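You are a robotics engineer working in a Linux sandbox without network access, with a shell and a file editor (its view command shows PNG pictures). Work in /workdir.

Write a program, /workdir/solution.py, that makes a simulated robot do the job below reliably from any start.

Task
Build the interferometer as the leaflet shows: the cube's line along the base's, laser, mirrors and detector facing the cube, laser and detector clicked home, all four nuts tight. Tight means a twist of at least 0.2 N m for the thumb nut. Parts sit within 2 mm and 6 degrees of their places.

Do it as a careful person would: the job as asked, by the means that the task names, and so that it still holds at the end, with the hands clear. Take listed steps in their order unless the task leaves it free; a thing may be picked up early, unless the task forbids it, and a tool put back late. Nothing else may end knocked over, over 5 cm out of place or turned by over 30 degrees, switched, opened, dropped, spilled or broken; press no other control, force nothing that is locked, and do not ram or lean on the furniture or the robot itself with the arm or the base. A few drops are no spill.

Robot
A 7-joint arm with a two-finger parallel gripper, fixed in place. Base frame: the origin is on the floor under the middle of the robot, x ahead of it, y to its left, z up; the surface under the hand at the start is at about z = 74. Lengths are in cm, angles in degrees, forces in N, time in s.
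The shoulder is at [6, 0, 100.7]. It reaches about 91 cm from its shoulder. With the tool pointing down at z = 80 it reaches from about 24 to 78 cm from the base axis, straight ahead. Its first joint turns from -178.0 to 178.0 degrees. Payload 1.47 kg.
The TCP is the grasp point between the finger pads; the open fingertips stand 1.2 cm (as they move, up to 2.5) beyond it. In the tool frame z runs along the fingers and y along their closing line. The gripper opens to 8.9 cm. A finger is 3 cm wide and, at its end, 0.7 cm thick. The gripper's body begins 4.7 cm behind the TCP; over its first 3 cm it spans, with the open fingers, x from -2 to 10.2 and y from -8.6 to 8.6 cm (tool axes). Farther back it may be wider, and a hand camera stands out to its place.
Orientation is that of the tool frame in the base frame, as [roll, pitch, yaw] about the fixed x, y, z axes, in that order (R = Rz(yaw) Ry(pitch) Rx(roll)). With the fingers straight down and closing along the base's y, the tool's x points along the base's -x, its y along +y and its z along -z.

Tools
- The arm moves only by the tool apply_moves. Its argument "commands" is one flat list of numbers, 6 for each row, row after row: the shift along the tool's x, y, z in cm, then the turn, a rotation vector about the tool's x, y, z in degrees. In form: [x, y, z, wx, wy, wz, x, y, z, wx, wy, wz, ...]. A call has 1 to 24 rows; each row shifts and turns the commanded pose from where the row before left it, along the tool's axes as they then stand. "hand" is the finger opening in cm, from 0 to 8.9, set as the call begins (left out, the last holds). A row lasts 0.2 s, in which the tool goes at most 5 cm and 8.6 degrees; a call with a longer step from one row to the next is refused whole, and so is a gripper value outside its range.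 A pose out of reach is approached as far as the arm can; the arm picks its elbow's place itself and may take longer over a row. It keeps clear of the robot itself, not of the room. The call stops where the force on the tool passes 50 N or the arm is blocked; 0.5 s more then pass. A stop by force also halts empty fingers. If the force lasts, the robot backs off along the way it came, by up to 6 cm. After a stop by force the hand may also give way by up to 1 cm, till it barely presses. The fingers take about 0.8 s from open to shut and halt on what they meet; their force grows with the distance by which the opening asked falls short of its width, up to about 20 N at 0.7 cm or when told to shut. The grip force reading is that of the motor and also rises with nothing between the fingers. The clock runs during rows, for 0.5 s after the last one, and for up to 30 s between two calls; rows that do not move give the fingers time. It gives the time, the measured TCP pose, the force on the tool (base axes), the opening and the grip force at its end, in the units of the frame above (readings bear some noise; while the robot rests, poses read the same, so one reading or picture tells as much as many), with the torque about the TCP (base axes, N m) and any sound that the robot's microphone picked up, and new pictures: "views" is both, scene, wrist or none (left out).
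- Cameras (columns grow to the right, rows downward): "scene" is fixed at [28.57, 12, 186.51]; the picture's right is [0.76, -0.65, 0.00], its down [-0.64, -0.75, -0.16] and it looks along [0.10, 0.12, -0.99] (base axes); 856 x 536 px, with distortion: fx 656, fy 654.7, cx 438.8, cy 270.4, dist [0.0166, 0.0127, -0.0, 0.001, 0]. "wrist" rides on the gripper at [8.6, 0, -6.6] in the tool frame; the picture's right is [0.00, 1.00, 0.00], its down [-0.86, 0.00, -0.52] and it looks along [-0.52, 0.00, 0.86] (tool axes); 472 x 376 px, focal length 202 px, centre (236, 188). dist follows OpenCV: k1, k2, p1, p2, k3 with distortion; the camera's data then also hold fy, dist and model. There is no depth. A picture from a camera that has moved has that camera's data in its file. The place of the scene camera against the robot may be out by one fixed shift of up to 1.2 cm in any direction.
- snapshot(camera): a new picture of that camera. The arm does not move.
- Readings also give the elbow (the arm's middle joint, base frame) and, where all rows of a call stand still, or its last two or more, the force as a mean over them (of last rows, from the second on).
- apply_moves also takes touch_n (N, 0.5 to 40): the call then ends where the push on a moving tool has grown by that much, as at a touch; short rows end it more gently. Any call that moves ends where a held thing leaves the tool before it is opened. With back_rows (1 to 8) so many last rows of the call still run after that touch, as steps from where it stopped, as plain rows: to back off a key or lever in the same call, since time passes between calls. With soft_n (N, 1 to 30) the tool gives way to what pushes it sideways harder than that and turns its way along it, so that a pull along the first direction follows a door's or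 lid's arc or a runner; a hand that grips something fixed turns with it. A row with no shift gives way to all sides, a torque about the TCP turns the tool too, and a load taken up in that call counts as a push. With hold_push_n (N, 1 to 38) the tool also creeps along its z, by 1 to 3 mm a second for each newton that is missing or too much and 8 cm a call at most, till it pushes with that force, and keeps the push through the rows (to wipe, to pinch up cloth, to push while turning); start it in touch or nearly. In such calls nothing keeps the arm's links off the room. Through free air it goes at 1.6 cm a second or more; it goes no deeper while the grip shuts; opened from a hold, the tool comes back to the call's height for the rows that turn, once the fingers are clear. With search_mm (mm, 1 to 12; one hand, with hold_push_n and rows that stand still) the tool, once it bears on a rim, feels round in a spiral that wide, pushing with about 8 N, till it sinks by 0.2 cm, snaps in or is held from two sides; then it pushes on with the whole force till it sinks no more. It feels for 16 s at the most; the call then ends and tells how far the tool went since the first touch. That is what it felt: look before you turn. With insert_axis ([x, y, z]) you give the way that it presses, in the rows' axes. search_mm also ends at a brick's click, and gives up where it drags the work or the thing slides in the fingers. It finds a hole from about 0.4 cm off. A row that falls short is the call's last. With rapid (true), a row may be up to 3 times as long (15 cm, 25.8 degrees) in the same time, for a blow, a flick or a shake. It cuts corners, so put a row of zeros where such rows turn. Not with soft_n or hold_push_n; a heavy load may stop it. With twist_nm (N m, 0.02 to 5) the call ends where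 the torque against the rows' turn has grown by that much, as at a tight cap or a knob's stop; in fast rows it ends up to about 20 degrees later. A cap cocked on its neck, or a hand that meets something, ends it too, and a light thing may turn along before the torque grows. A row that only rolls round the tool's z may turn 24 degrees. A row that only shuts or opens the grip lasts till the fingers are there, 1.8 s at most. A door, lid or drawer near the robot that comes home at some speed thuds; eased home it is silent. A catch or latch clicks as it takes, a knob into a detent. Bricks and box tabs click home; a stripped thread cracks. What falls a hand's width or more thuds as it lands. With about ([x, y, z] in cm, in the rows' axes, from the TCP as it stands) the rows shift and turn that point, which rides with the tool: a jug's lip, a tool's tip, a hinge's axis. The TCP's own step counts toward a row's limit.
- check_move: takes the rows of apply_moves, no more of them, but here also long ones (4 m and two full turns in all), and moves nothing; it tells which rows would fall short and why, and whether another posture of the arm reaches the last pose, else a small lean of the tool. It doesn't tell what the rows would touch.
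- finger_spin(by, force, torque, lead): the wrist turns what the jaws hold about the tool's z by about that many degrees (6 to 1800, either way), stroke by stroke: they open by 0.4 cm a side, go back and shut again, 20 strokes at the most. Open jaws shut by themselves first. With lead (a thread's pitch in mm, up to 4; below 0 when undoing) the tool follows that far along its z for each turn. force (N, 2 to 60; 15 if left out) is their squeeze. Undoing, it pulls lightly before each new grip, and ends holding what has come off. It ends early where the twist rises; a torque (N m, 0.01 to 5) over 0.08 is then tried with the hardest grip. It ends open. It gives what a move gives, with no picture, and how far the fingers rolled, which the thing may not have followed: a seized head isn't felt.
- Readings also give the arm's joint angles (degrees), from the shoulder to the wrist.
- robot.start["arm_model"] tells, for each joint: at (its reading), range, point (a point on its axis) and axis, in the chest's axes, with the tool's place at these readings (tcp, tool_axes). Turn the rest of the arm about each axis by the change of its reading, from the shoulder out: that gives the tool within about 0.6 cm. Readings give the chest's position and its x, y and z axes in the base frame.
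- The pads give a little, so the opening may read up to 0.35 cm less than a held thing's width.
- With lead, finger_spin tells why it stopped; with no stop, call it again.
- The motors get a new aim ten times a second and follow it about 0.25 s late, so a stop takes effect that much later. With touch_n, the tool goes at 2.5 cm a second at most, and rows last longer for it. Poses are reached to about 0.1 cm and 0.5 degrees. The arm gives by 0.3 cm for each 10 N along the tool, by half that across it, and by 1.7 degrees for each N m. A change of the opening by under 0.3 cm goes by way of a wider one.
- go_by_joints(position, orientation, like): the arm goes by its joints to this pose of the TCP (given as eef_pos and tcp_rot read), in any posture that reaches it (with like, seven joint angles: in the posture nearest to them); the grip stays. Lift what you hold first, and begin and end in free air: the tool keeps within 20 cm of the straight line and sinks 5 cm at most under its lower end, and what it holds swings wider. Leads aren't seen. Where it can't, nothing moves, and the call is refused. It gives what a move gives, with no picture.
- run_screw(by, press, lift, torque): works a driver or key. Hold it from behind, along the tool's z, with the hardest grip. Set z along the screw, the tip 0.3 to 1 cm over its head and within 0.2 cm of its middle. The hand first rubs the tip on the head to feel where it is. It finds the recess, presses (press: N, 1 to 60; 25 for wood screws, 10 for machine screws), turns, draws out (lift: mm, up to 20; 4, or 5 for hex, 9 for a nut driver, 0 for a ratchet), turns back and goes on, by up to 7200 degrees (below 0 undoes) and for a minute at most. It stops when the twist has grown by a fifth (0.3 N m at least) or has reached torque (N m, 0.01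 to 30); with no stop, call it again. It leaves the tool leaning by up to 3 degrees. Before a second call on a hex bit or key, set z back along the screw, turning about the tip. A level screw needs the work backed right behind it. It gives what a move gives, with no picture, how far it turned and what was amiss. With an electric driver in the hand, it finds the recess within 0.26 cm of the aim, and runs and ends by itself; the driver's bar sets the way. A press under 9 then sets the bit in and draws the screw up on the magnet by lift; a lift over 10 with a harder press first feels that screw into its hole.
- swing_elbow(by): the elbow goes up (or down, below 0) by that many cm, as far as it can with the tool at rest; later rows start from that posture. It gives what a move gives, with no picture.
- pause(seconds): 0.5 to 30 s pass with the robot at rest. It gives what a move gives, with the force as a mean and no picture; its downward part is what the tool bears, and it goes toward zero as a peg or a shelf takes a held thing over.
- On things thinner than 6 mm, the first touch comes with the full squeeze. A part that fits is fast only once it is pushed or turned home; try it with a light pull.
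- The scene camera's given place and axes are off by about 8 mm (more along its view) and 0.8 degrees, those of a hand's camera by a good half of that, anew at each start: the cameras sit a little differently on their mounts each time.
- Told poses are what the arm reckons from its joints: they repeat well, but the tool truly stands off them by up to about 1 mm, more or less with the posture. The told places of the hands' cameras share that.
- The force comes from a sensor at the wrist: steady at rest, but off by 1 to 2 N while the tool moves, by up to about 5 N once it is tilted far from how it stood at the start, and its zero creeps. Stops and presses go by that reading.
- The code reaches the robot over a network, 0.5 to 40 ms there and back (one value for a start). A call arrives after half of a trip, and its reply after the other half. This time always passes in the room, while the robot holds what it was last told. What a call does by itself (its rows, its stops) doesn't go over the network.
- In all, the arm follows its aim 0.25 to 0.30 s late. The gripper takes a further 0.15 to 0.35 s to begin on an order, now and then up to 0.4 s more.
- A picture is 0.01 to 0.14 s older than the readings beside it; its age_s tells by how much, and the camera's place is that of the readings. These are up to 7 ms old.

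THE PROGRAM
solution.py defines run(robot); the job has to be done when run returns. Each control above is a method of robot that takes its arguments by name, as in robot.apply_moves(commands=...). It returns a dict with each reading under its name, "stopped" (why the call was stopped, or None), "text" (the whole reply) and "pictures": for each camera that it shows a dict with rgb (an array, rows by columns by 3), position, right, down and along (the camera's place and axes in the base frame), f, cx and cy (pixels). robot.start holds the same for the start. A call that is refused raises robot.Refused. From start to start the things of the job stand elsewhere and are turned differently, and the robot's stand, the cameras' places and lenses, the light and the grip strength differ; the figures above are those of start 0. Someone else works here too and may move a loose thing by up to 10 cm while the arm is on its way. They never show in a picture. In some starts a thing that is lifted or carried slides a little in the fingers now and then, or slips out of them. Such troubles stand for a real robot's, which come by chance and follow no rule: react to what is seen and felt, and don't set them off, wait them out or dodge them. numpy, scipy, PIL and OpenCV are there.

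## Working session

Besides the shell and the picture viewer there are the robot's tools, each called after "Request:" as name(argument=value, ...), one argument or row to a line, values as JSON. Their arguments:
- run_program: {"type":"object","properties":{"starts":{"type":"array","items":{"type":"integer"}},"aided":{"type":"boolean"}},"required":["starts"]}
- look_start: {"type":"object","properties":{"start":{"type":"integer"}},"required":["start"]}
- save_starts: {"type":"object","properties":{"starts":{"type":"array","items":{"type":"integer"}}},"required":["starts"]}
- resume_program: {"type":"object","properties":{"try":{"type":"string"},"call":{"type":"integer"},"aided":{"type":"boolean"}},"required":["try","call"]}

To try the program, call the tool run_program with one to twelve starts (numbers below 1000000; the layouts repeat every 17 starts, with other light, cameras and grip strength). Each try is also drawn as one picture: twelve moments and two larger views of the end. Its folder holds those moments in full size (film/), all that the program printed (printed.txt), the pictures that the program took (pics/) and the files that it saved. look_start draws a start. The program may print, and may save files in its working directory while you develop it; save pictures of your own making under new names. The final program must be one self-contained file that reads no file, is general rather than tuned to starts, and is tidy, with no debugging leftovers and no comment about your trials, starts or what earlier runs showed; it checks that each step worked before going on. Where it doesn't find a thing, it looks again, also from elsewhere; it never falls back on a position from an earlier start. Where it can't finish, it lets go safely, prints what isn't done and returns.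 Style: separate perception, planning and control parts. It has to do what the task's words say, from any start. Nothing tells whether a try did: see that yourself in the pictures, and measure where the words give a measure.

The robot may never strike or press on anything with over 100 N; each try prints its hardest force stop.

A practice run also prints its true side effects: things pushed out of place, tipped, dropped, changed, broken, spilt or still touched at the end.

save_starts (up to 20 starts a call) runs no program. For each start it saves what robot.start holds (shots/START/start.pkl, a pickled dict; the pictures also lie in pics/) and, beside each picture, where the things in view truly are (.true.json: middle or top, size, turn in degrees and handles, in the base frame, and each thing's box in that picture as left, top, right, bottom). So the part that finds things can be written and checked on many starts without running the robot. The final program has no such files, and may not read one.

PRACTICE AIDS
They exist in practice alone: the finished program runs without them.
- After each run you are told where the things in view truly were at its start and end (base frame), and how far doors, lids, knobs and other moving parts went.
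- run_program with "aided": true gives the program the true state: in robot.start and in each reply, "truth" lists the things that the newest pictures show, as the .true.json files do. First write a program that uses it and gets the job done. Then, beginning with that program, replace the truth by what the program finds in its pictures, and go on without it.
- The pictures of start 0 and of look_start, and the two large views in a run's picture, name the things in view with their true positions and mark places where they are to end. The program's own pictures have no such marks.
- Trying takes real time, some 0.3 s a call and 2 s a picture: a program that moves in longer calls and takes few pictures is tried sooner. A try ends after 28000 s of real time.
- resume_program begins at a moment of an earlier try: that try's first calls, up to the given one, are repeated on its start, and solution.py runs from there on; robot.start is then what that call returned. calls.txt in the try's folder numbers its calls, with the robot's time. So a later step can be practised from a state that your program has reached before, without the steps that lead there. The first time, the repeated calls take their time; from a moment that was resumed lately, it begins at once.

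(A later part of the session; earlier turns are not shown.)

Request:
run_program(
  starts=[227,228,229,231,233,234,236,237,240,241,242,243],
)

```text
start 227: the program ran to its end; ended at 3586 s after 1365 calls; force stops 0; side effects: none; picture: runs/024_start227/film.png
truly, at the start (base frame, cm): beam splitter cube middle [36.3, 25.9, 75.1], turned -129.0 degrees; aperture slide middle [39.7, 5.0, 75.4], turned -68.0 degrees; lens slide middle [53.7, 38.6, 75.4], turned -138.0 degrees; mirror mount middle [40.8, 14.2, 74.9], turned -10.0 degrees; mirror mount middle [71.7, 3.9, 75.4], turned 66.0 degrees; wave plate slide middle [43.5, -5.2, 75.4], turned -102.0 degrees; filter slide middle [40.3, 31.2, 76.2], turned -166.0 degrees; drying cartridge middle [54.0, 31.1, 75.1], turned 98.0 degrees; housing wall middle [65.1, 29.6, 75.8], turned -85.0 degrees; clear lid middle [66.4, -30.0, 75.3], turned 85.0 degrees; corner sleeve middle [35.4, -25.7, 75.8], turned -140.0 degrees; corner sleeve middle [44.0, 4.6, 75.8], turned 179.0 degrees; corner sleeve middle [53.1, -47.3, 75.8], turned -163.0 degrees; corner sleeve middle [53.0, -34.9, 75.8], turned 129.0 degrees; laser module middle [45.0, 46.5, 75.3], turned 158.0 degrees; detector module middle [52.4, 20.9, 75.8], turned -172.0 degrees
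truly, at the end (base frame, cm): beam splitter cube middle [56.4, -2.6, 76.9], turned -90.0 degrees; aperture slide middle [56.5, 4.0, 77.2], turned 90.0 degrees; lens slide middle [56.4, 1.4, 77.2], turned -89.0 degrees; mirror mount middle [62.4, -2.7, 77.2], turned 0.0 degrees; mirror mount middle [56.4, -7.6, 77.2], turned -90.0 degrees; wave plate slide middle [59.5, -2.7, 77.2], turned 180.0 degrees; filter slide middle [53.1, -2.6, 77.2], turned 179.0 degrees; drying cartridge middle [61.2, 5.5, 77.1], turned -64.0 degrees; housing wall middle [56.5, 0.0, 77.2], turned -90.0 degrees; clear lid middle [56.5, 0.0, 80.4], turned -90.0 degrees; corner sleeve middle [49.1, -10.8, 77.2], turned -128.0 degrees; corner sleeve middle [49.2, 10.8, 77.2], turned -144.0 degrees; corner sleeve middle [63.8, 10.7, 77.2], turned 174.0 degrees; corner sleeve middle [63.7, -10.8, 77.2], turned 158.0 degrees; laser module middle [56.5, 7.2, 77.1], turned -90.0 degrees; detector module middle [50.5, -2.6, 77.2], turned -90.0 degrees
[62] !drop cube [-23. -15.   8.]
[537] !drop filter [-11.  -5.   8.]
[669] !drop wave plate [3. 2. 6.]
[798] !drop sleeve [33. -2.  6.]
[951] !drop lid [25. 10.  6.]
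[1190] !drop nut [16.  2.  8.]
[1365] ==== end done 20 t 3586 real 4292 MB 432

start 228: the simulator could not run this start; take another

start 229: the program ran to its end; ended at 3220 s after 1179 calls; force stops 0; side effects: none; picture: runs/024_start229/film.png
truly, at the start (base frame, cm): beam splitter cube middle [27.7, 34.6, 75.1], turned 75.0 degrees; aperture slide middle [24.7, 23.7, 75.4], turned -22.0 degrees; lens slide middle [26.6, 19.1, 75.4], turned 157.0 degrees; mirror mount middle [37.8, 38.5, 75.4], turned -163.0 degrees; mirror mount middle [62.0, 0.0, 75.4], turned -9.0 degrees; wave plate slide middle [29.8, -2.9, 75.4], turned 177.0 degrees; filter slide middle [26.6, 27.9, 74.4], turned 18.0 degrees; drying cartridge middle [31.9, 2.2, 75.3], turned 122.0 degrees; housing wall middle [61.8, 27.0, 75.8], turned 69.0 degrees; clear lid middle [57.3, -46.2, 75.3], turned 1.0 degrees; corner sleeve middle [40.0, -46.1, 76.2], turned -112.0 degrees; corner sleeve middle [36.3, -48.9, 76.2], turned 167.0 degrees; corner sleeve middle [28.0, -22.4, 75.8], turned -24.0 degrees; corner sleeve middle [30.0, -15.3, 75.8], turned -114.0 degrees; laser module middle [33.7, -7.3, 75.3], turned 136.0 degrees; detector module middle [27.2, 2.3, 75.4], turned -40.0 degrees
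truly, at the end (base frame, cm): beam splitter cube middle [46.5, -12.6, 76.9], turned -90.0 degrees; aperture slide middle [46.5, -6.0, 77.2], turned -90.0 degrees; lens slide middle [46.5, -8.6, 77.2], turned 90.0 degrees; mirror mount middle [46.5, -17.6, 77.2], turned -90.0 degrees; mirror mount middle [52.5, -12.6, 77.2], turned 0.0 degrees; wave plate slide middle [49.6, -12.6, 77.2], turned -180.0 degrees; filter slide middle [43.2, -12.6, 77.2], turned -179.0 degrees; drying cartridge middle [51.1, -4.5, 77.1], turned 165.0 degrees; housing wall middle [46.5, -10.0, 77.2], turned 90.0 degrees; clear lid middle [46.6, -10.0, 80.4], turned -90.0 degrees; corner sleeve middle [53.8, -20.8, 77.2], turned -172.0 degrees; corner sleeve middle [53.8, 0.8, 77.2], turned -138.0 degrees; corner sleeve middle [39.1, -20.9, 77.2], turned 41.0 degrees; corner sleeve middle [39.1, 0.7, 77.2], turned 19.0 degrees; laser module middle [46.5, -2.8, 77.1], turned -90.0 degrees; detector module middle [40.6, -12.6, 77.3], turned -91.0 degrees
[60] !drop cube [-30.  -4.   6.]
[133] !drop mirror [6. 2. 6.]
[158 s1] carrying was broken off: stopped in row 20: the held thing left the to
[238 s2] The mirror is not where it was thought to be; looking over the bench a
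[421] !drop lens [-11.  -2.   6.]
[737] !drop sleeve [ 12. -17.   6.]
[952] !drop lid [26. 12.  7.]
[1035] !drop nut [-10.  -8.   7.]
[1179] ==== end done 20 t 3220 real 4075 MB 495

start 231: the simulator could not run this start; take another

start 233: the program ran to its end; ended at 3367 s after 1208 calls; force stops 0; side effects: none; picture: runs/024_start233/film.png
truly, at the start (base frame, cm): beam splitter cube middle [20.8, 44.4, 75.9], turned 120.0 degrees; aperture slide middle [29.3, 29.4, 75.4], turned -22.0 degrees; lens slide middle [45.2, 51.2, 75.4], turned -33.0 degrees; mirror mount middle [28.7, 22.8, 75.4], turned 128.0 degrees; mirror mount middle [31.4, 43.3, 74.9], turned -83.0 degrees; wave plate slide middle [11.0, 40.3, 75.4], turned 82.0 degrees; filter slide middle [20.0, 27.8, 75.4], turned 58.0 degrees; drying cartridge middle [6.6, 62.1, 75.3], turned -37.0 degrees; housing wall middle [31.8, 56.6, 75.8], turned -45.0 degrees; clear lid middle [86.2, 18.5, 75.3], turned 56.0 degrees; corner sleeve middle [64.2, 29.4, 75.8], turned -139.0 degrees; corner sleeve middle [42.3, 18.7, 75.8], turned -30.0 degrees; corner sleeve middle [69.8, 24.9, 75.8], turned 20.0 degrees; laser module middle [17.7, 31.9, 75.3], turned 76.0 degrees; detector module middle [23.1, 40.3, 76.2], turned -70.0 degrees; thumb nut middle [35.6, 23.4, 74.7], turned 150.0 degrees
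truly, at the end (base frame, cm): beam splitter cube middle [48.8, 31.0, 76.9], turned -45.0 degrees; aperture slide middle [44.2, 35.7, 77.2], turned 135.0 degrees; lens slide middle [46.0, 33.9, 77.2], turned -46.0 degrees; mirror mount middle [53.1, 35.3, 77.2], turned 45.0 degrees; mirror mount middle [52.4, 27.5, 77.2], turned -44.0 degrees; wave plate slide middle [51.0, 33.2, 77.2], turned 46.0 degrees; filter slide middle [46.5, 28.7, 77.2], turned 45.0 degrees; drying cartridge middle [46.4, 40.1, 77.1], turned -109.0 degrees; housing wall middle [47.0, 32.9, 77.2], turned -45.0 degrees; clear lid middle [47.0, 33.0, 80.4], turned -45.0 degrees; corner sleeve middle [49.5, 20.1, 77.2], turned -128.0 degrees; corner sleeve middle [34.2, 35.4, 77.2], turned -67.0 degrees; corner sleeve middle [59.7, 30.4, 77.2], turned 29.0 degrees; corner sleeve middle [44.5, 45.7, 77.2], turned -46.0 degrees; laser module middle [41.9, 38.0, 77.1], turned -45.0 degrees; detector module middle [44.6, 26.9, 77.2], turned -44.0 degrees
[92] !drop mirror [-35.  -7.   6.]
[192 s1] carrying was broken off: stopped in row 14: the held thing left the to
[294] !drop detector [ 1. -6.  8.]
[530] !drop filter [-2. -6.  7.]
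[639] !drop sleeve [-6. -8.  7.]
[982] !drop nut [14.  7.  7.]
[999 s17] the nut is no longer where it was.
[1117 s19] no way to take hold of the nut.
[1123 s19] no way to take hold of the nut.
[1207 s19] LOST the nut could not be built in
[1208] ==== end done 19 t 3367 real 4270 MB 418

start 234: the program ran to its end; ended at 2998 s after 1132 calls; force stops 0; side effects: none; picture: runs/024_start234/film.png
truly, at the start (base frame, cm): beam splitter cube middle [29.4, 25.9, 75.1], turned -117.0 degrees; aperture slide middle [27.1, 66.2, 75.4], turned -23.0 degrees; lens slide middle [23.9, 22.2, 75.4], turned -90.0 degrees; mirror mount middle [-2.6, 48.6, 75.4], turned 109.0 degrees; mirror mount middle [31.2, 16.3, 75.4], turned -105.0 degrees; wave plate slide middle [7.3, 60.9, 75.4], turned 32.0 degrees; filter slide middle [21.5, 25.9, 75.4], turned -180.0 degrees; drying cartridge middle [23.5, 63.2, 75.3], turned 0.0 degrees; housing wall middle [30.7, 49.6, 75.8], turned 137.0 degrees; clear lid middle [70.6, 12.6, 75.3], turned -41.0 degrees; corner sleeve middle [62.1, -13.8, 75.8], turned -102.0 degrees; corner sleeve middle [49.4, 10.1, 76.2], turned 17.0 degrees; corner sleeve middle [40.2, 8.3, 75.8], turned -18.0 degrees; corner sleeve middle [72.9, -7.3, 75.8], turned 36.0 degrees; laser module middle [4.2, 40.0, 75.3], turned 179.0 degrees; detector module middle [17.5, 34.5, 76.2], turned -50.0 degrees
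truly, at the end (base frame, cm): beam splitter cube middle [45.3, 27.5, 76.9], turned -45.0 degrees; aperture slide middle [40.6, 32.1, 77.2], turned -45.0 degrees; lens slide middle [42.5, 30.3, 77.2], turned -45.0 degrees; mirror mount middle [49.6, 31.7, 77.2], turned 45.0 degrees; mirror mount middle [48.8, 23.9, 77.2], turned -46.0 degrees; wave plate slide middle [47.5, 29.7, 77.2], turned 45.0 degrees; filter slide middle [43.0, 25.2, 77.2], turned -134.0 degrees; drying cartridge middle [42.9, 36.5, 77.1], turned -112.0 degrees; housing wall middle [43.5, 29.4, 77.2], turned 135.0 degrees; clear lid middle [43.5, 29.4, 80.4], turned -45.0 degrees; corner sleeve middle [41.0, 42.1, 77.2], turned 177.0 degrees; corner sleeve middle [45.9, 16.5, 77.2], turned -69.0 degrees; corner sleeve middle [30.6, 31.8, 77.2], turned -69.0 degrees; corner sleeve middle [56.3, 26.8, 77.2], turned 76.0 degrees; laser module middle [38.4, 34.4, 77.1], turned -45.0 degrees; detector module middle [41.1, 23.3, 77.2], turned -44.0 degrees
[132] !drop mirror [-21.   2.   6.]
[370] !drop aperture [-28.  15.   7.]
[578] !drop wave plate [-29.   5.   8.]
[720] !drop sleeve [25.  6.  7.]
[1014] !drop nut [-2.  9.  8.]
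[1132] ==== end done 20 t 2998 real 3817 MB 426

start 236: the program ran to its end; ended at 3236 s after 1147 calls; force stops 0; side effects: none; picture: runs/024_start236/film.png
truly, at the start (base frame, cm): beam splitter cube middle [11.1, 31.1, 75.1], turned -104.0 degrees; aperture slide middle [4.1, 67.3, 75.4], turned -122.0 degrees; lens slide middle [20.0, 24.3, 75.4], turned 29.0 degrees; mirror mount middle [33.7, 20.5, 75.4], turned -39.0 degrees; mirror mount middle [3.8, 40.6, 74.9], turned -130.0 degrees; wave plate slide middle [29.9, 23.3, 75.4], turned 122.0 degrees; filter slide middle [12.9, 68.2, 75.4], turned -6.0 degrees; drying cartridge middle [17.2, 27.9, 75.3], turned 104.0 degrees; housing wall middle [24.9, 55.8, 75.8], turned -49.0 degrees; clear lid middle [75.2, 15.4, 75.3], turned -130.0 degrees; corner sleeve middle [55.4, 36.5, 75.8], turned -13.0 degrees; corner sleeve middle [63.7, 0.0, 76.2], turned 95.0 degrees; corner sleeve middle [39.2, 16.5, 75.8], turned 79.0 degrees; corner sleeve middle [51.2, -7.9, 75.8], turned -24.0 degrees; laser module middle [34.5, 14.8, 75.3], turned 42.0 degrees; detector module middle [5.8, 62.4, 75.4], turned -16.0 degrees
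truly, at the end (base frame, cm): beam splitter cube middle [41.8, 31.0, 76.9], turned 135.0 degrees; aperture slide middle [37.1, 35.7, 77.2], turned -45.0 degrees; lens slide middle [39.0, 33.8, 77.2], turned -45.0 degrees; mirror mount middle [45.3, 27.5, 77.2], turned -44.0 degrees; mirror mount middle [46.0, 35.3, 77.2], turned 45.0 degrees; wave plate slide middle [44.0, 33.2, 77.2], turned -135.0 degrees; filter slide middle [39.5, 28.7, 77.2], turned 44.0 degrees; drying cartridge middle [39.3, 40.1, 77.1], turned -49.0 degrees; housing wall middle [39.9, 32.9, 77.2], turned 135.0 degrees; clear lid middle [40.0, 32.9, 80.4], turned -45.0 degrees; corner sleeve middle [42.4, 20.0, 77.2], turned -22.0 degrees; corner sleeve middle [52.7, 30.4, 77.2], turned 157.0 degrees; corner sleeve middle [27.2, 35.3, 77.2], turned 108.0 degrees; corner sleeve middle [37.4, 45.7, 77.2], turned -52.0 degrees; laser module middle [34.8, 37.9, 77.1], turned -45.0 degrees; detector module middle [37.6, 26.8, 77.2], turned -45.0 degrees
[164] !drop mirror [-3.  7.  8.]
[228 s2] the mirror is no longer where it was.
[363] !drop lens [ -7. -15.   7.]
[476] !drop cartridge [-11.  -7.   8.]
[718] !drop sleeve [21.  5.  7.]
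[998] !drop nut [23.  1.  7.]
[1147] ==== end done 20 t 3236 real 4106 MB 431

start 237: the program ran to its end; ended at 3359 s after 1275 calls; force stops 0; side effects: none; picture: runs/024_start237/film.png
truly, at the start (base frame, cm): beam splitter cube middle [31.9, 20.7, 75.1], turned -40.0 degrees; aperture slide middle [6.0, 64.8, 75.4], turned 30.0 degrees; lens slide middle [11.5, 38.0, 75.4], turned -77.0 degrees; mirror mount middle [5.7, 46.6, 74.9], turned -114.0 degrees; mirror mount middle [18.7, 30.8, 75.4], turned -52.0 degrees; wave plate slide middle [36.9, 48.2, 75.4], turned -85.0 degrees; filter slide middle [31.5, 38.2, 75.4], turned 129.0 degrees; drying cartridge middle [28.6, 23.4, 75.3], turned -132.0 degrees; housing wall middle [36.6, 72.3, 75.8], turned -4.0 degrees; clear lid middle [72.9, 17.3, 75.3], turned -41.0 degrees; corner sleeve middle [65.2, -13.8, 75.8], turned -45.0 degrees; corner sleeve middle [56.9, -6.1, 75.8], turned 35.0 degrees; corner sleeve middle [67.0, 0.2, 76.2], turned -175.0 degrees; corner sleeve middle [51.5, 5.6, 76.2], turned 157.0 degrees; laser module middle [9.2, 55.3, 75.8], turned -90.0 degrees; detector module middle [17.2, 34.5, 75.4], turned 56.0 degrees
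truly, at the end (base frame, cm): beam splitter cube middle [48.8, 31.1, 76.9], turned 135.0 degrees; aperture slide middle [44.2, 35.8, 77.2], turned -45.0 degrees; lens slide middle [46.0, 33.9, 77.2], turned -45.0 degrees; mirror mount middle [53.1, 35.3, 77.2], turned 44.0 degrees; mirror mount middle [52.4, 27.5, 77.2], turned -45.0 degrees; wave plate slide middle [51.1, 33.3, 77.2], turned -135.0 degrees; drying cartridge middle [46.5, 40.1, 77.1], turned 12.0 degrees; housing wall middle [47.0, 33.0, 77.2], turned -45.0 degrees; clear lid middle [47.1, 33.0, 80.4], turned -45.0 degrees; corner sleeve middle [44.6, 45.8, 77.2], turned -158.0 degrees; corner sleeve middle [59.8, 30.4, 77.2], turned 143.0 degrees; corner sleeve middle [34.2, 35.5, 77.2], turned 86.0 degrees; laser module middle [41.9, 38.1, 77.1], turned -45.0 degrees; thumb nut middle [34.2, 35.5, 80.2], turned -20.0 degrees; thumb nut middle [44.6, 45.7, 80.2], turned -164.0 degrees; thumb nut middle [59.8, 30.4, 80.2], turned 124.0 degrees
[294 s5] carrying was broken off: stopped in row 8: the held thing left the too
[368] !drop aperture [-25.   3.   7.]
[442] !drop cartridge [-6. -6.  8.]
[556] !drop filter [-6. -4.  8.]
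[764] !drop sleeve [37. -9.  8.]
[845] !drop wall [-10.   9.  19.]
[930 s14] a move ended early: stopped in row 1: the held thing left the tool; th
[1054] !drop nut [ -3. -10.   7.]
[1275] ==== end done 20 t 3360 real 4350 MB 455

start 240: the program ran to its end; ended at 3303 s after 1234 calls; force stops 0; side effects: none; picture: runs/024_start240/film.png
truly, at the start (base frame, cm): beam splitter cube middle [4.5, 72.3, 75.1], turned 140.0 degrees; aperture slide middle [19.7, 75.5, 75.4], turned -93.0 degrees; lens slide middle [-3.6, 64.4, 75.4], turned -154.0 degrees; mirror mount middle [-4.2, 55.8, 75.4], turned 75.0 degrees; mirror mount middle [8.9, 42.1, 75.4], turned -60.0 degrees; wave plate slide middle [10.6, 60.7, 76.2], turned -134.0 degrees; filter slide middle [19.9, 37.1, 75.4], turned 116.0 degrees; drying cartridge middle [-9.0, 61.9, 75.3], turned -116.0 degrees; housing wall middle [31.5, 63.6, 75.8], turned 40.0 degrees; clear lid middle [76.8, 18.3, 75.3], turned -54.0 degrees; corner sleeve middle [33.2, 21.4, 75.8], turned 74.0 degrees; corner sleeve middle [27.6, 24.6, 75.8], turned -164.0 degrees; corner sleeve middle [46.8, 4.1, 75.8], turned -113.0 degrees; corner sleeve middle [53.8, 30.3, 75.8], turned 121.0 degrees; laser module middle [22.6, 30.6, 75.3], turned 97.0 degrees; detector module middle [25.2, 75.7, 75.4], turned 114.0 degrees
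truly, at the end (base frame, cm): beam splitter cube middle [41.8, 38.0, 76.9], turned 135.0 degrees; aperture slide middle [37.1, 42.7, 77.2], turned -44.0 degrees; lens slide middle [38.9, 40.9, 77.2], turned 135.0 degrees; mirror mount middle [45.3, 34.5, 77.2], turned -45.0 degrees; mirror mount middle [46.0, 42.3, 77.2], turned 45.0 degrees; wave plate slide middle [44.0, 40.2, 77.2], turned 45.0 degrees; filter slide middle [39.4, 35.7, 77.2], turned -135.0 degrees; drying cartridge middle [39.3, 47.1, 77.1], turned -163.0 degrees; housing wall middle [39.9, 39.8, 77.2], turned 135.0 degrees; clear lid middle [40.0, 39.9, 80.4], turned -45.0 degrees; corner sleeve middle [27.1, 42.4, 77.2], turned 36.0 degrees; corner sleeve middle [37.4, 52.7, 77.2], turned -7.0 degrees; corner sleeve middle [52.8, 37.4, 77.2], turned 55.0 degrees; laser module middle [34.8, 45.0, 77.1], turned -45.0 degrees; detector module middle [37.6, 33.9, 77.2], turned -45.0 degrees; thumb nut middle [27.1, 42.3, 80.2], turned 16.0 degrees
[95] !drop mirror [ 6. -0.  8.]
[196 s2] the mirror has slid in the fingers.
[277] !drop detector [ 1. -5.  9.]
[378] !drop laser [ -6. -17.   6.]
[731] !drop sleeve [12.  7.  8.]
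[883] !drop lid [33. 13.  6.]
[1106] !drop nut [37. -5.  6.]
[1234] ==== end done 20 t 3303 real 4095 MB 475

start 241: the program ran to its end; ended at 3163 s after 1197 calls; force stops 0; side effects: none; picture: runs/024_start241/film.png
truly, at the start (base frame, cm): beam splitter cube middle [28.2, 0.9, 75.1], turned 8.0 degrees; aperture slide middle [52.6, 8.2, 75.4], turned -160.0 degrees; lens slide middle [47.4, 7.3, 75.4], turned 10.0 degrees; mirror mount middle [25.7, 19.4, 75.4], turned 102.0 degrees; mirror mount middle [58.2, -13.7, 75.4], turned 29.0 degrees; wave plate slide middle [32.7, -18.2, 75.4], turned 103.0 degrees; filter slide middle [26.4, 29.6, 75.4], turned 3.0 degrees; drying cartridge middle [31.5, 11.9, 76.1], turned 144.0 degrees; housing wall middle [61.9, 24.6, 75.8], turned -22.0 degrees; clear lid middle [51.8, -40.5, 75.3], turned -94.0 degrees; corner sleeve middle [34.3, -1.7, 75.8], turned -85.0 degrees; corner sleeve middle [30.5, -33.5, 76.2], turned -23.0 degrees; corner sleeve middle [31.6, -13.4, 75.8], turned 161.0 degrees; corner sleeve middle [26.5, -21.4, 75.8], turned -152.0 degrees; laser module middle [34.1, -6.7, 75.3], turned -14.0 degrees; detector module middle [31.7, 7.4, 76.2], turned 1.0 degrees
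truly, at the end (base frame, cm): beam splitter cube middle [46.4, -12.6, 76.9], turned 90.0 degrees; aperture slide middle [46.4, -6.1, 77.2], turned 90.0 degrees; lens slide middle [46.4, -8.7, 77.2], turned -90.0 degrees; mirror mount middle [46.4, -17.6, 77.2], turned -90.0 degrees; mirror mount middle [52.4, -12.6, 77.2], turned 0.0 degrees; wave plate slide middle [49.5, -12.6, 77.2], turned 0.0 degrees; filter slide middle [43.1, -12.6, 77.2], turned 0.0 degrees; drying cartridge middle [51.1, -4.6, 77.1], turned 155.0 degrees; housing wall middle [46.4, -10.1, 77.2], turned 90.0 degrees; clear lid middle [46.4, -10.1, 80.4], turned -90.0 degrees; corner sleeve middle [39.2, 0.8, 77.2], turned -131.0 degrees; corner sleeve middle [39.1, -20.8, 77.2], turned -95.0 degrees; corner sleeve middle [53.6, -20.8, 77.2], turned 85.0 degrees; corner sleeve middle [53.8, 0.7, 77.2], turned 131.0 degrees; laser module middle [46.4, -2.8, 77.1], turned -90.0 degrees; detector module middle [40.5, -12.6, 77.2], turned -90.0 degrees
[61] !drop cube [ -7. -11.   8.]
[167] !drop mirror [ 4. 10.  6.]
[518] !drop filter [-26.  -7.   6.]
[697] !drop sleeve [ 9. -9.  8.]
[1077] !drop nut [18. 15.  7.]
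[1196] ==== end done 20 t 3163 real 3977 MB 413

start 242: the program ran to its end; ended at 1554 s after 735 calls; force stops 0; side effects: none; picture: runs/024_start242/film.png
truly, at the start (base frame, cm): beam splitter cube middle [45.1, 12.5, 75.1], turned 125.0 degrees; aperture slide middle [39.8, 23.3, 75.4], turned -11.0 degrees; lens slide middle [39.7, 35.7, 75.4], turned 135.0 degrees; mirror mount middle [60.1, 26.1, 74.9], turned 70.0 degrees; mirror mount middle [45.4, 6.3, 75.4], turned 131.0 degrees; wave plate slide middle [58.4, 48.9, 75.4], turned 90.0 degrees; filter slide middle [45.5, 49.2, 75.4], turned 4.0 degrees; drying cartridge middle [41.8, 20.9, 75.1], turned 84.0 degrees; housing wall middle [81.4, 30.7, 75.8], turned 3.0 degrees; clear lid middle [68.6, -26.6, 75.3], turned -91.0 degrees; corner sleeve middle [47.5, -6.9, 75.8], turned 67.0 degrees; corner sleeve middle [73.6, 2.3, 75.8], turned 34.0 degrees; corner sleeve middle [50.8, -32.5, 76.2], turned -121.0 degrees; corner sleeve middle [63.0, -45.3, 75.8], turned -83.0 degrees; laser module middle [52.3, 49.0, 75.3], turned -132.0 degrees; detector module middle [73.7, 7.4, 75.4], turned 37.0 degrees
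truly, at the end (base frame, cm): beam splitter cube middle [61.5, -2.6, 76.9], turned -90.0 degrees; aperture slide middle [39.8, 23.3, 75.4], turned -11.0 degrees; lens slide middle [39.7, 35.7, 75.4], turned 135.0 degrees; mirror mount middle [46.2, 5.3, 75.4], turned 177.0 degrees; mirror mount middle [61.3, -7.2, 77.7], turned -116.0 degrees; wave plate slide middle [58.4, 48.9, 75.4], turned 90.0 degrees; filter slide middle [45.5, 49.2, 75.4], turned 4.0 degrees; drying cartridge middle [41.8, 20.9, 75.1], turned 84.0 degrees; housing wall middle [81.4, 30.7, 75.8], turned 3.0 degrees; clear lid middle [68.6, -26.6, 75.3], turned -91.0 degrees; corner sleeve middle [47.5, -6.9, 75.8], turned 67.0 degrees; corner sleeve middle [73.6, 2.3, 75.8], turned 34.0 degrees; corner sleeve middle [50.8, -32.5, 76.2], turned -121.0 degrees; corner sleeve middle [63.0, -45.3, 75.8], turned -83.0 degrees; laser module middle [52.3, 49.0, 75.3], turned -132.0 degrees; detector module middle [73.7, 7.4, 75.4], turned 37.0 degrees
[96] !drop mirror [ 4. -2.  7.]
[165 s1] something is in the way where the mirror was to be set down.
[276 s1] a move ended early: stopped in row 2: the force on the tool changed by
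[316 s1] a move ended early: stopped in row 3: the force on the tool changed by
[356 s1] a move ended early: stopped in row 3: the force on the tool changed by
[396 s1] the mirror has slid in the fingers.
[684 s1] a move ended early: stopped in row 2: the force on the tool changed by
[724 s1] LOST the mirror could not be built in
[734] ==== end done 1 t 1554 real 2512 MB 511

start 243: the program ran to its end; ended at 3245 s after 1167 calls; force stops 0; side effects: none; picture: runs/024_start243/film.png
truly, at the start (base frame, cm): beam splitter cube middle [13.4, 35.8, 75.1], turned -65.0 degrees; aperture slide middle [9.8, 63.7, 75.4], turned -101.0 degrees; lens slide middle [35.7, 41.6, 75.2], turned -55.0 degrees; mirror mount middle [17.4, 67.6, 75.4], turned -75.0 degrees; mirror mount middle [33.7, 26.6, 75.4], turned 23.0 degrees; wave plate slide middle [29.7, 32.5, 74.4], turned -47.0 degrees; filter slide middle [7.2, 54.3, 75.4], turned -110.0 degrees; drying cartridge middle [27.1, 28.0, 75.3], turned 152.0 degrees; housing wall middle [32.4, 62.8, 75.8], turned 130.0 degrees; clear lid middle [71.1, 16.6, 75.3], turned -45.0 degrees; corner sleeve middle [51.3, 6.0, 76.2], turned -56.0 degrees; corner sleeve middle [42.2, 19.3, 75.8], turned -140.0 degrees; corner sleeve middle [48.7, 8.5, 76.2], turned -13.0 degrees; corner sleeve middle [55.6, -6.3, 75.8], turned 40.0 degrees; laser module middle [38.3, 23.3, 75.3], turned 150.0 degrees; detector module middle [33.4, 20.8, 75.4], turned 138.0 degrees
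truly, at the end (base frame, cm): beam splitter cube middle [48.8, 31.0, 76.9], turned 135.0 degrees; aperture slide middle [44.1, 35.6, 77.2], turned 135.0 degrees; lens slide middle [46.0, 33.8, 77.2], turned 136.0 degrees; mirror mount middle [53.1, 35.2, 77.2], turned 45.0 degrees; wave plate slide middle [51.0, 33.2, 77.2], turned -136.0 degrees; drying cartridge middle [46.4, 40.0, 77.1], turned 57.0 degrees; housing wall middle [47.0, 32.9, 77.2], turned 135.0 degrees; clear lid middle [47.0, 32.9, 80.4], turned -45.0 degrees; corner sleeve middle [59.8, 30.4, 77.2], turned 52.0 degrees; corner sleeve middle [34.2, 35.3, 77.2], turned -113.0 degrees; corner sleeve middle [44.5, 45.7, 77.2], turned 172.0 degrees; laser module middle [41.9, 37.9, 77.1], turned -45.0 degrees; thumb nut middle [34.2, 35.3, 80.2], turned -52.0 degrees; thumb nut middle [59.8, 30.4, 80.2], turned -77.0 degrees; thumb nut middle [44.5, 45.6, 80.2], turned -87.0 degrees; interferometer base middle [47.0, 32.8, 77.3], turned -45.0 degrees
[95] !drop mirror [ 2. -5.  7.]
[168] !drop mirror [3. 4. 5.]
[327] !drop lens [ -2. -21.   7.]
[662] !drop sleeve [ 18. -15.   8.]
[850] !drop lid [18.  6.  8.]
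[1045] !drop nut [33.  8.  7.]
[1167] ==== end done 20 t 3245 real 4186 MB 467
```

```bash
cd /workdir; cat w/fuzz1.txt | tail -80; ps aux | grep -E "python|mon" | head; tail -3 w/mon.txt
```

```text
7 8 8 
0 15 30 
16 13 8 
14 4 17 
14 4 17 
6 10 21 
1 0 9 
12 14 21 
5 13 36 
2 12 48 
1 7 1217 
6 2 33 
14 3 40 
4 0 34 
4 0 30 
7 1 21 
16 11 12 
11 4 32 
14 4 28 
2 5 32 
8 6 16 
1 7 22 
13 7 17 
9 13 20 
6 0 28 
14 8 31 
1 5 14 
10 13 13 
3 10 15 
4 5 31 
9 8 23 
8 16 21 
0 2 52 
13 1 18 
12 13 21 
3 9 12 
3 5 12 
1 3 11 
10 14 11 
5 14 22 
9 4 18 
0 14 34 
12 4 28 
16 13 11 
7 3 12 
10 14 13 
15 16 16 
0 2 49 
5 15 34 
6 9 29 
0 14 56 
10 7 19 
14 15 26 
14 1 23 
4 16 39 
15 12 17 
14 13 23 
1 13 23 
2 7 168 clear aperture for detector r85 t0 | FAIL detector r85 t0 no way t
12 6 29 
0 11 51 
9 2 35 
8 0 44 
9 4 35 
1 9 43 
13 10 34 
0 12 84 
2 10 21 
16 14 17 
10 1 27 
root     10774  0.8  0.0      0     0 ?        I    08:34   0:27 [kdamond.0]
agent    26540  0.0  0.0   4320  2688 ?        S    09:27   0:00 grep -E python|mon
09:22 Mem: 3984 1571 2047 13 608 2412 12 1.24
09:24 Mem: 3984 1280 2450 13 498 2704 7 0.86
09:26 Mem: 3984 381 3276 13 571 3603 3 0.18
```

```bash
cd /workdir; ls runs | tail -30; wc -l src/*.py
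```

```text
022_start206
022_start207
022_start208
022_start209
022_start210
022_start211
023_start212
023_start213
023_start214
023_start215
023_start216
023_start217
023_start218
023_start219
023_start220
023_start221
023_start223
023_start225
024_start227
024_start228
024_start229
024_start231
024_start233
024_start234
024_start236
024_start237
024_start240
024_start241
024_start242
024_start243
   116 src/00_head.py
   190 src/10_shapes.py
   236 src/12_kit.py
   274 src/20_view.py
   203 src/22_fit.py
   101 src/24_base.py
   310 src/26_survey.py
    90 src/30_kin.py
    58 src/32_clear.py
   370 src/34_grasp.py
   138 src/40_arm.py
   205 src/45_pilot.py
   293 src/50_build.py
    14 src/60_run.py
  2598 total
```

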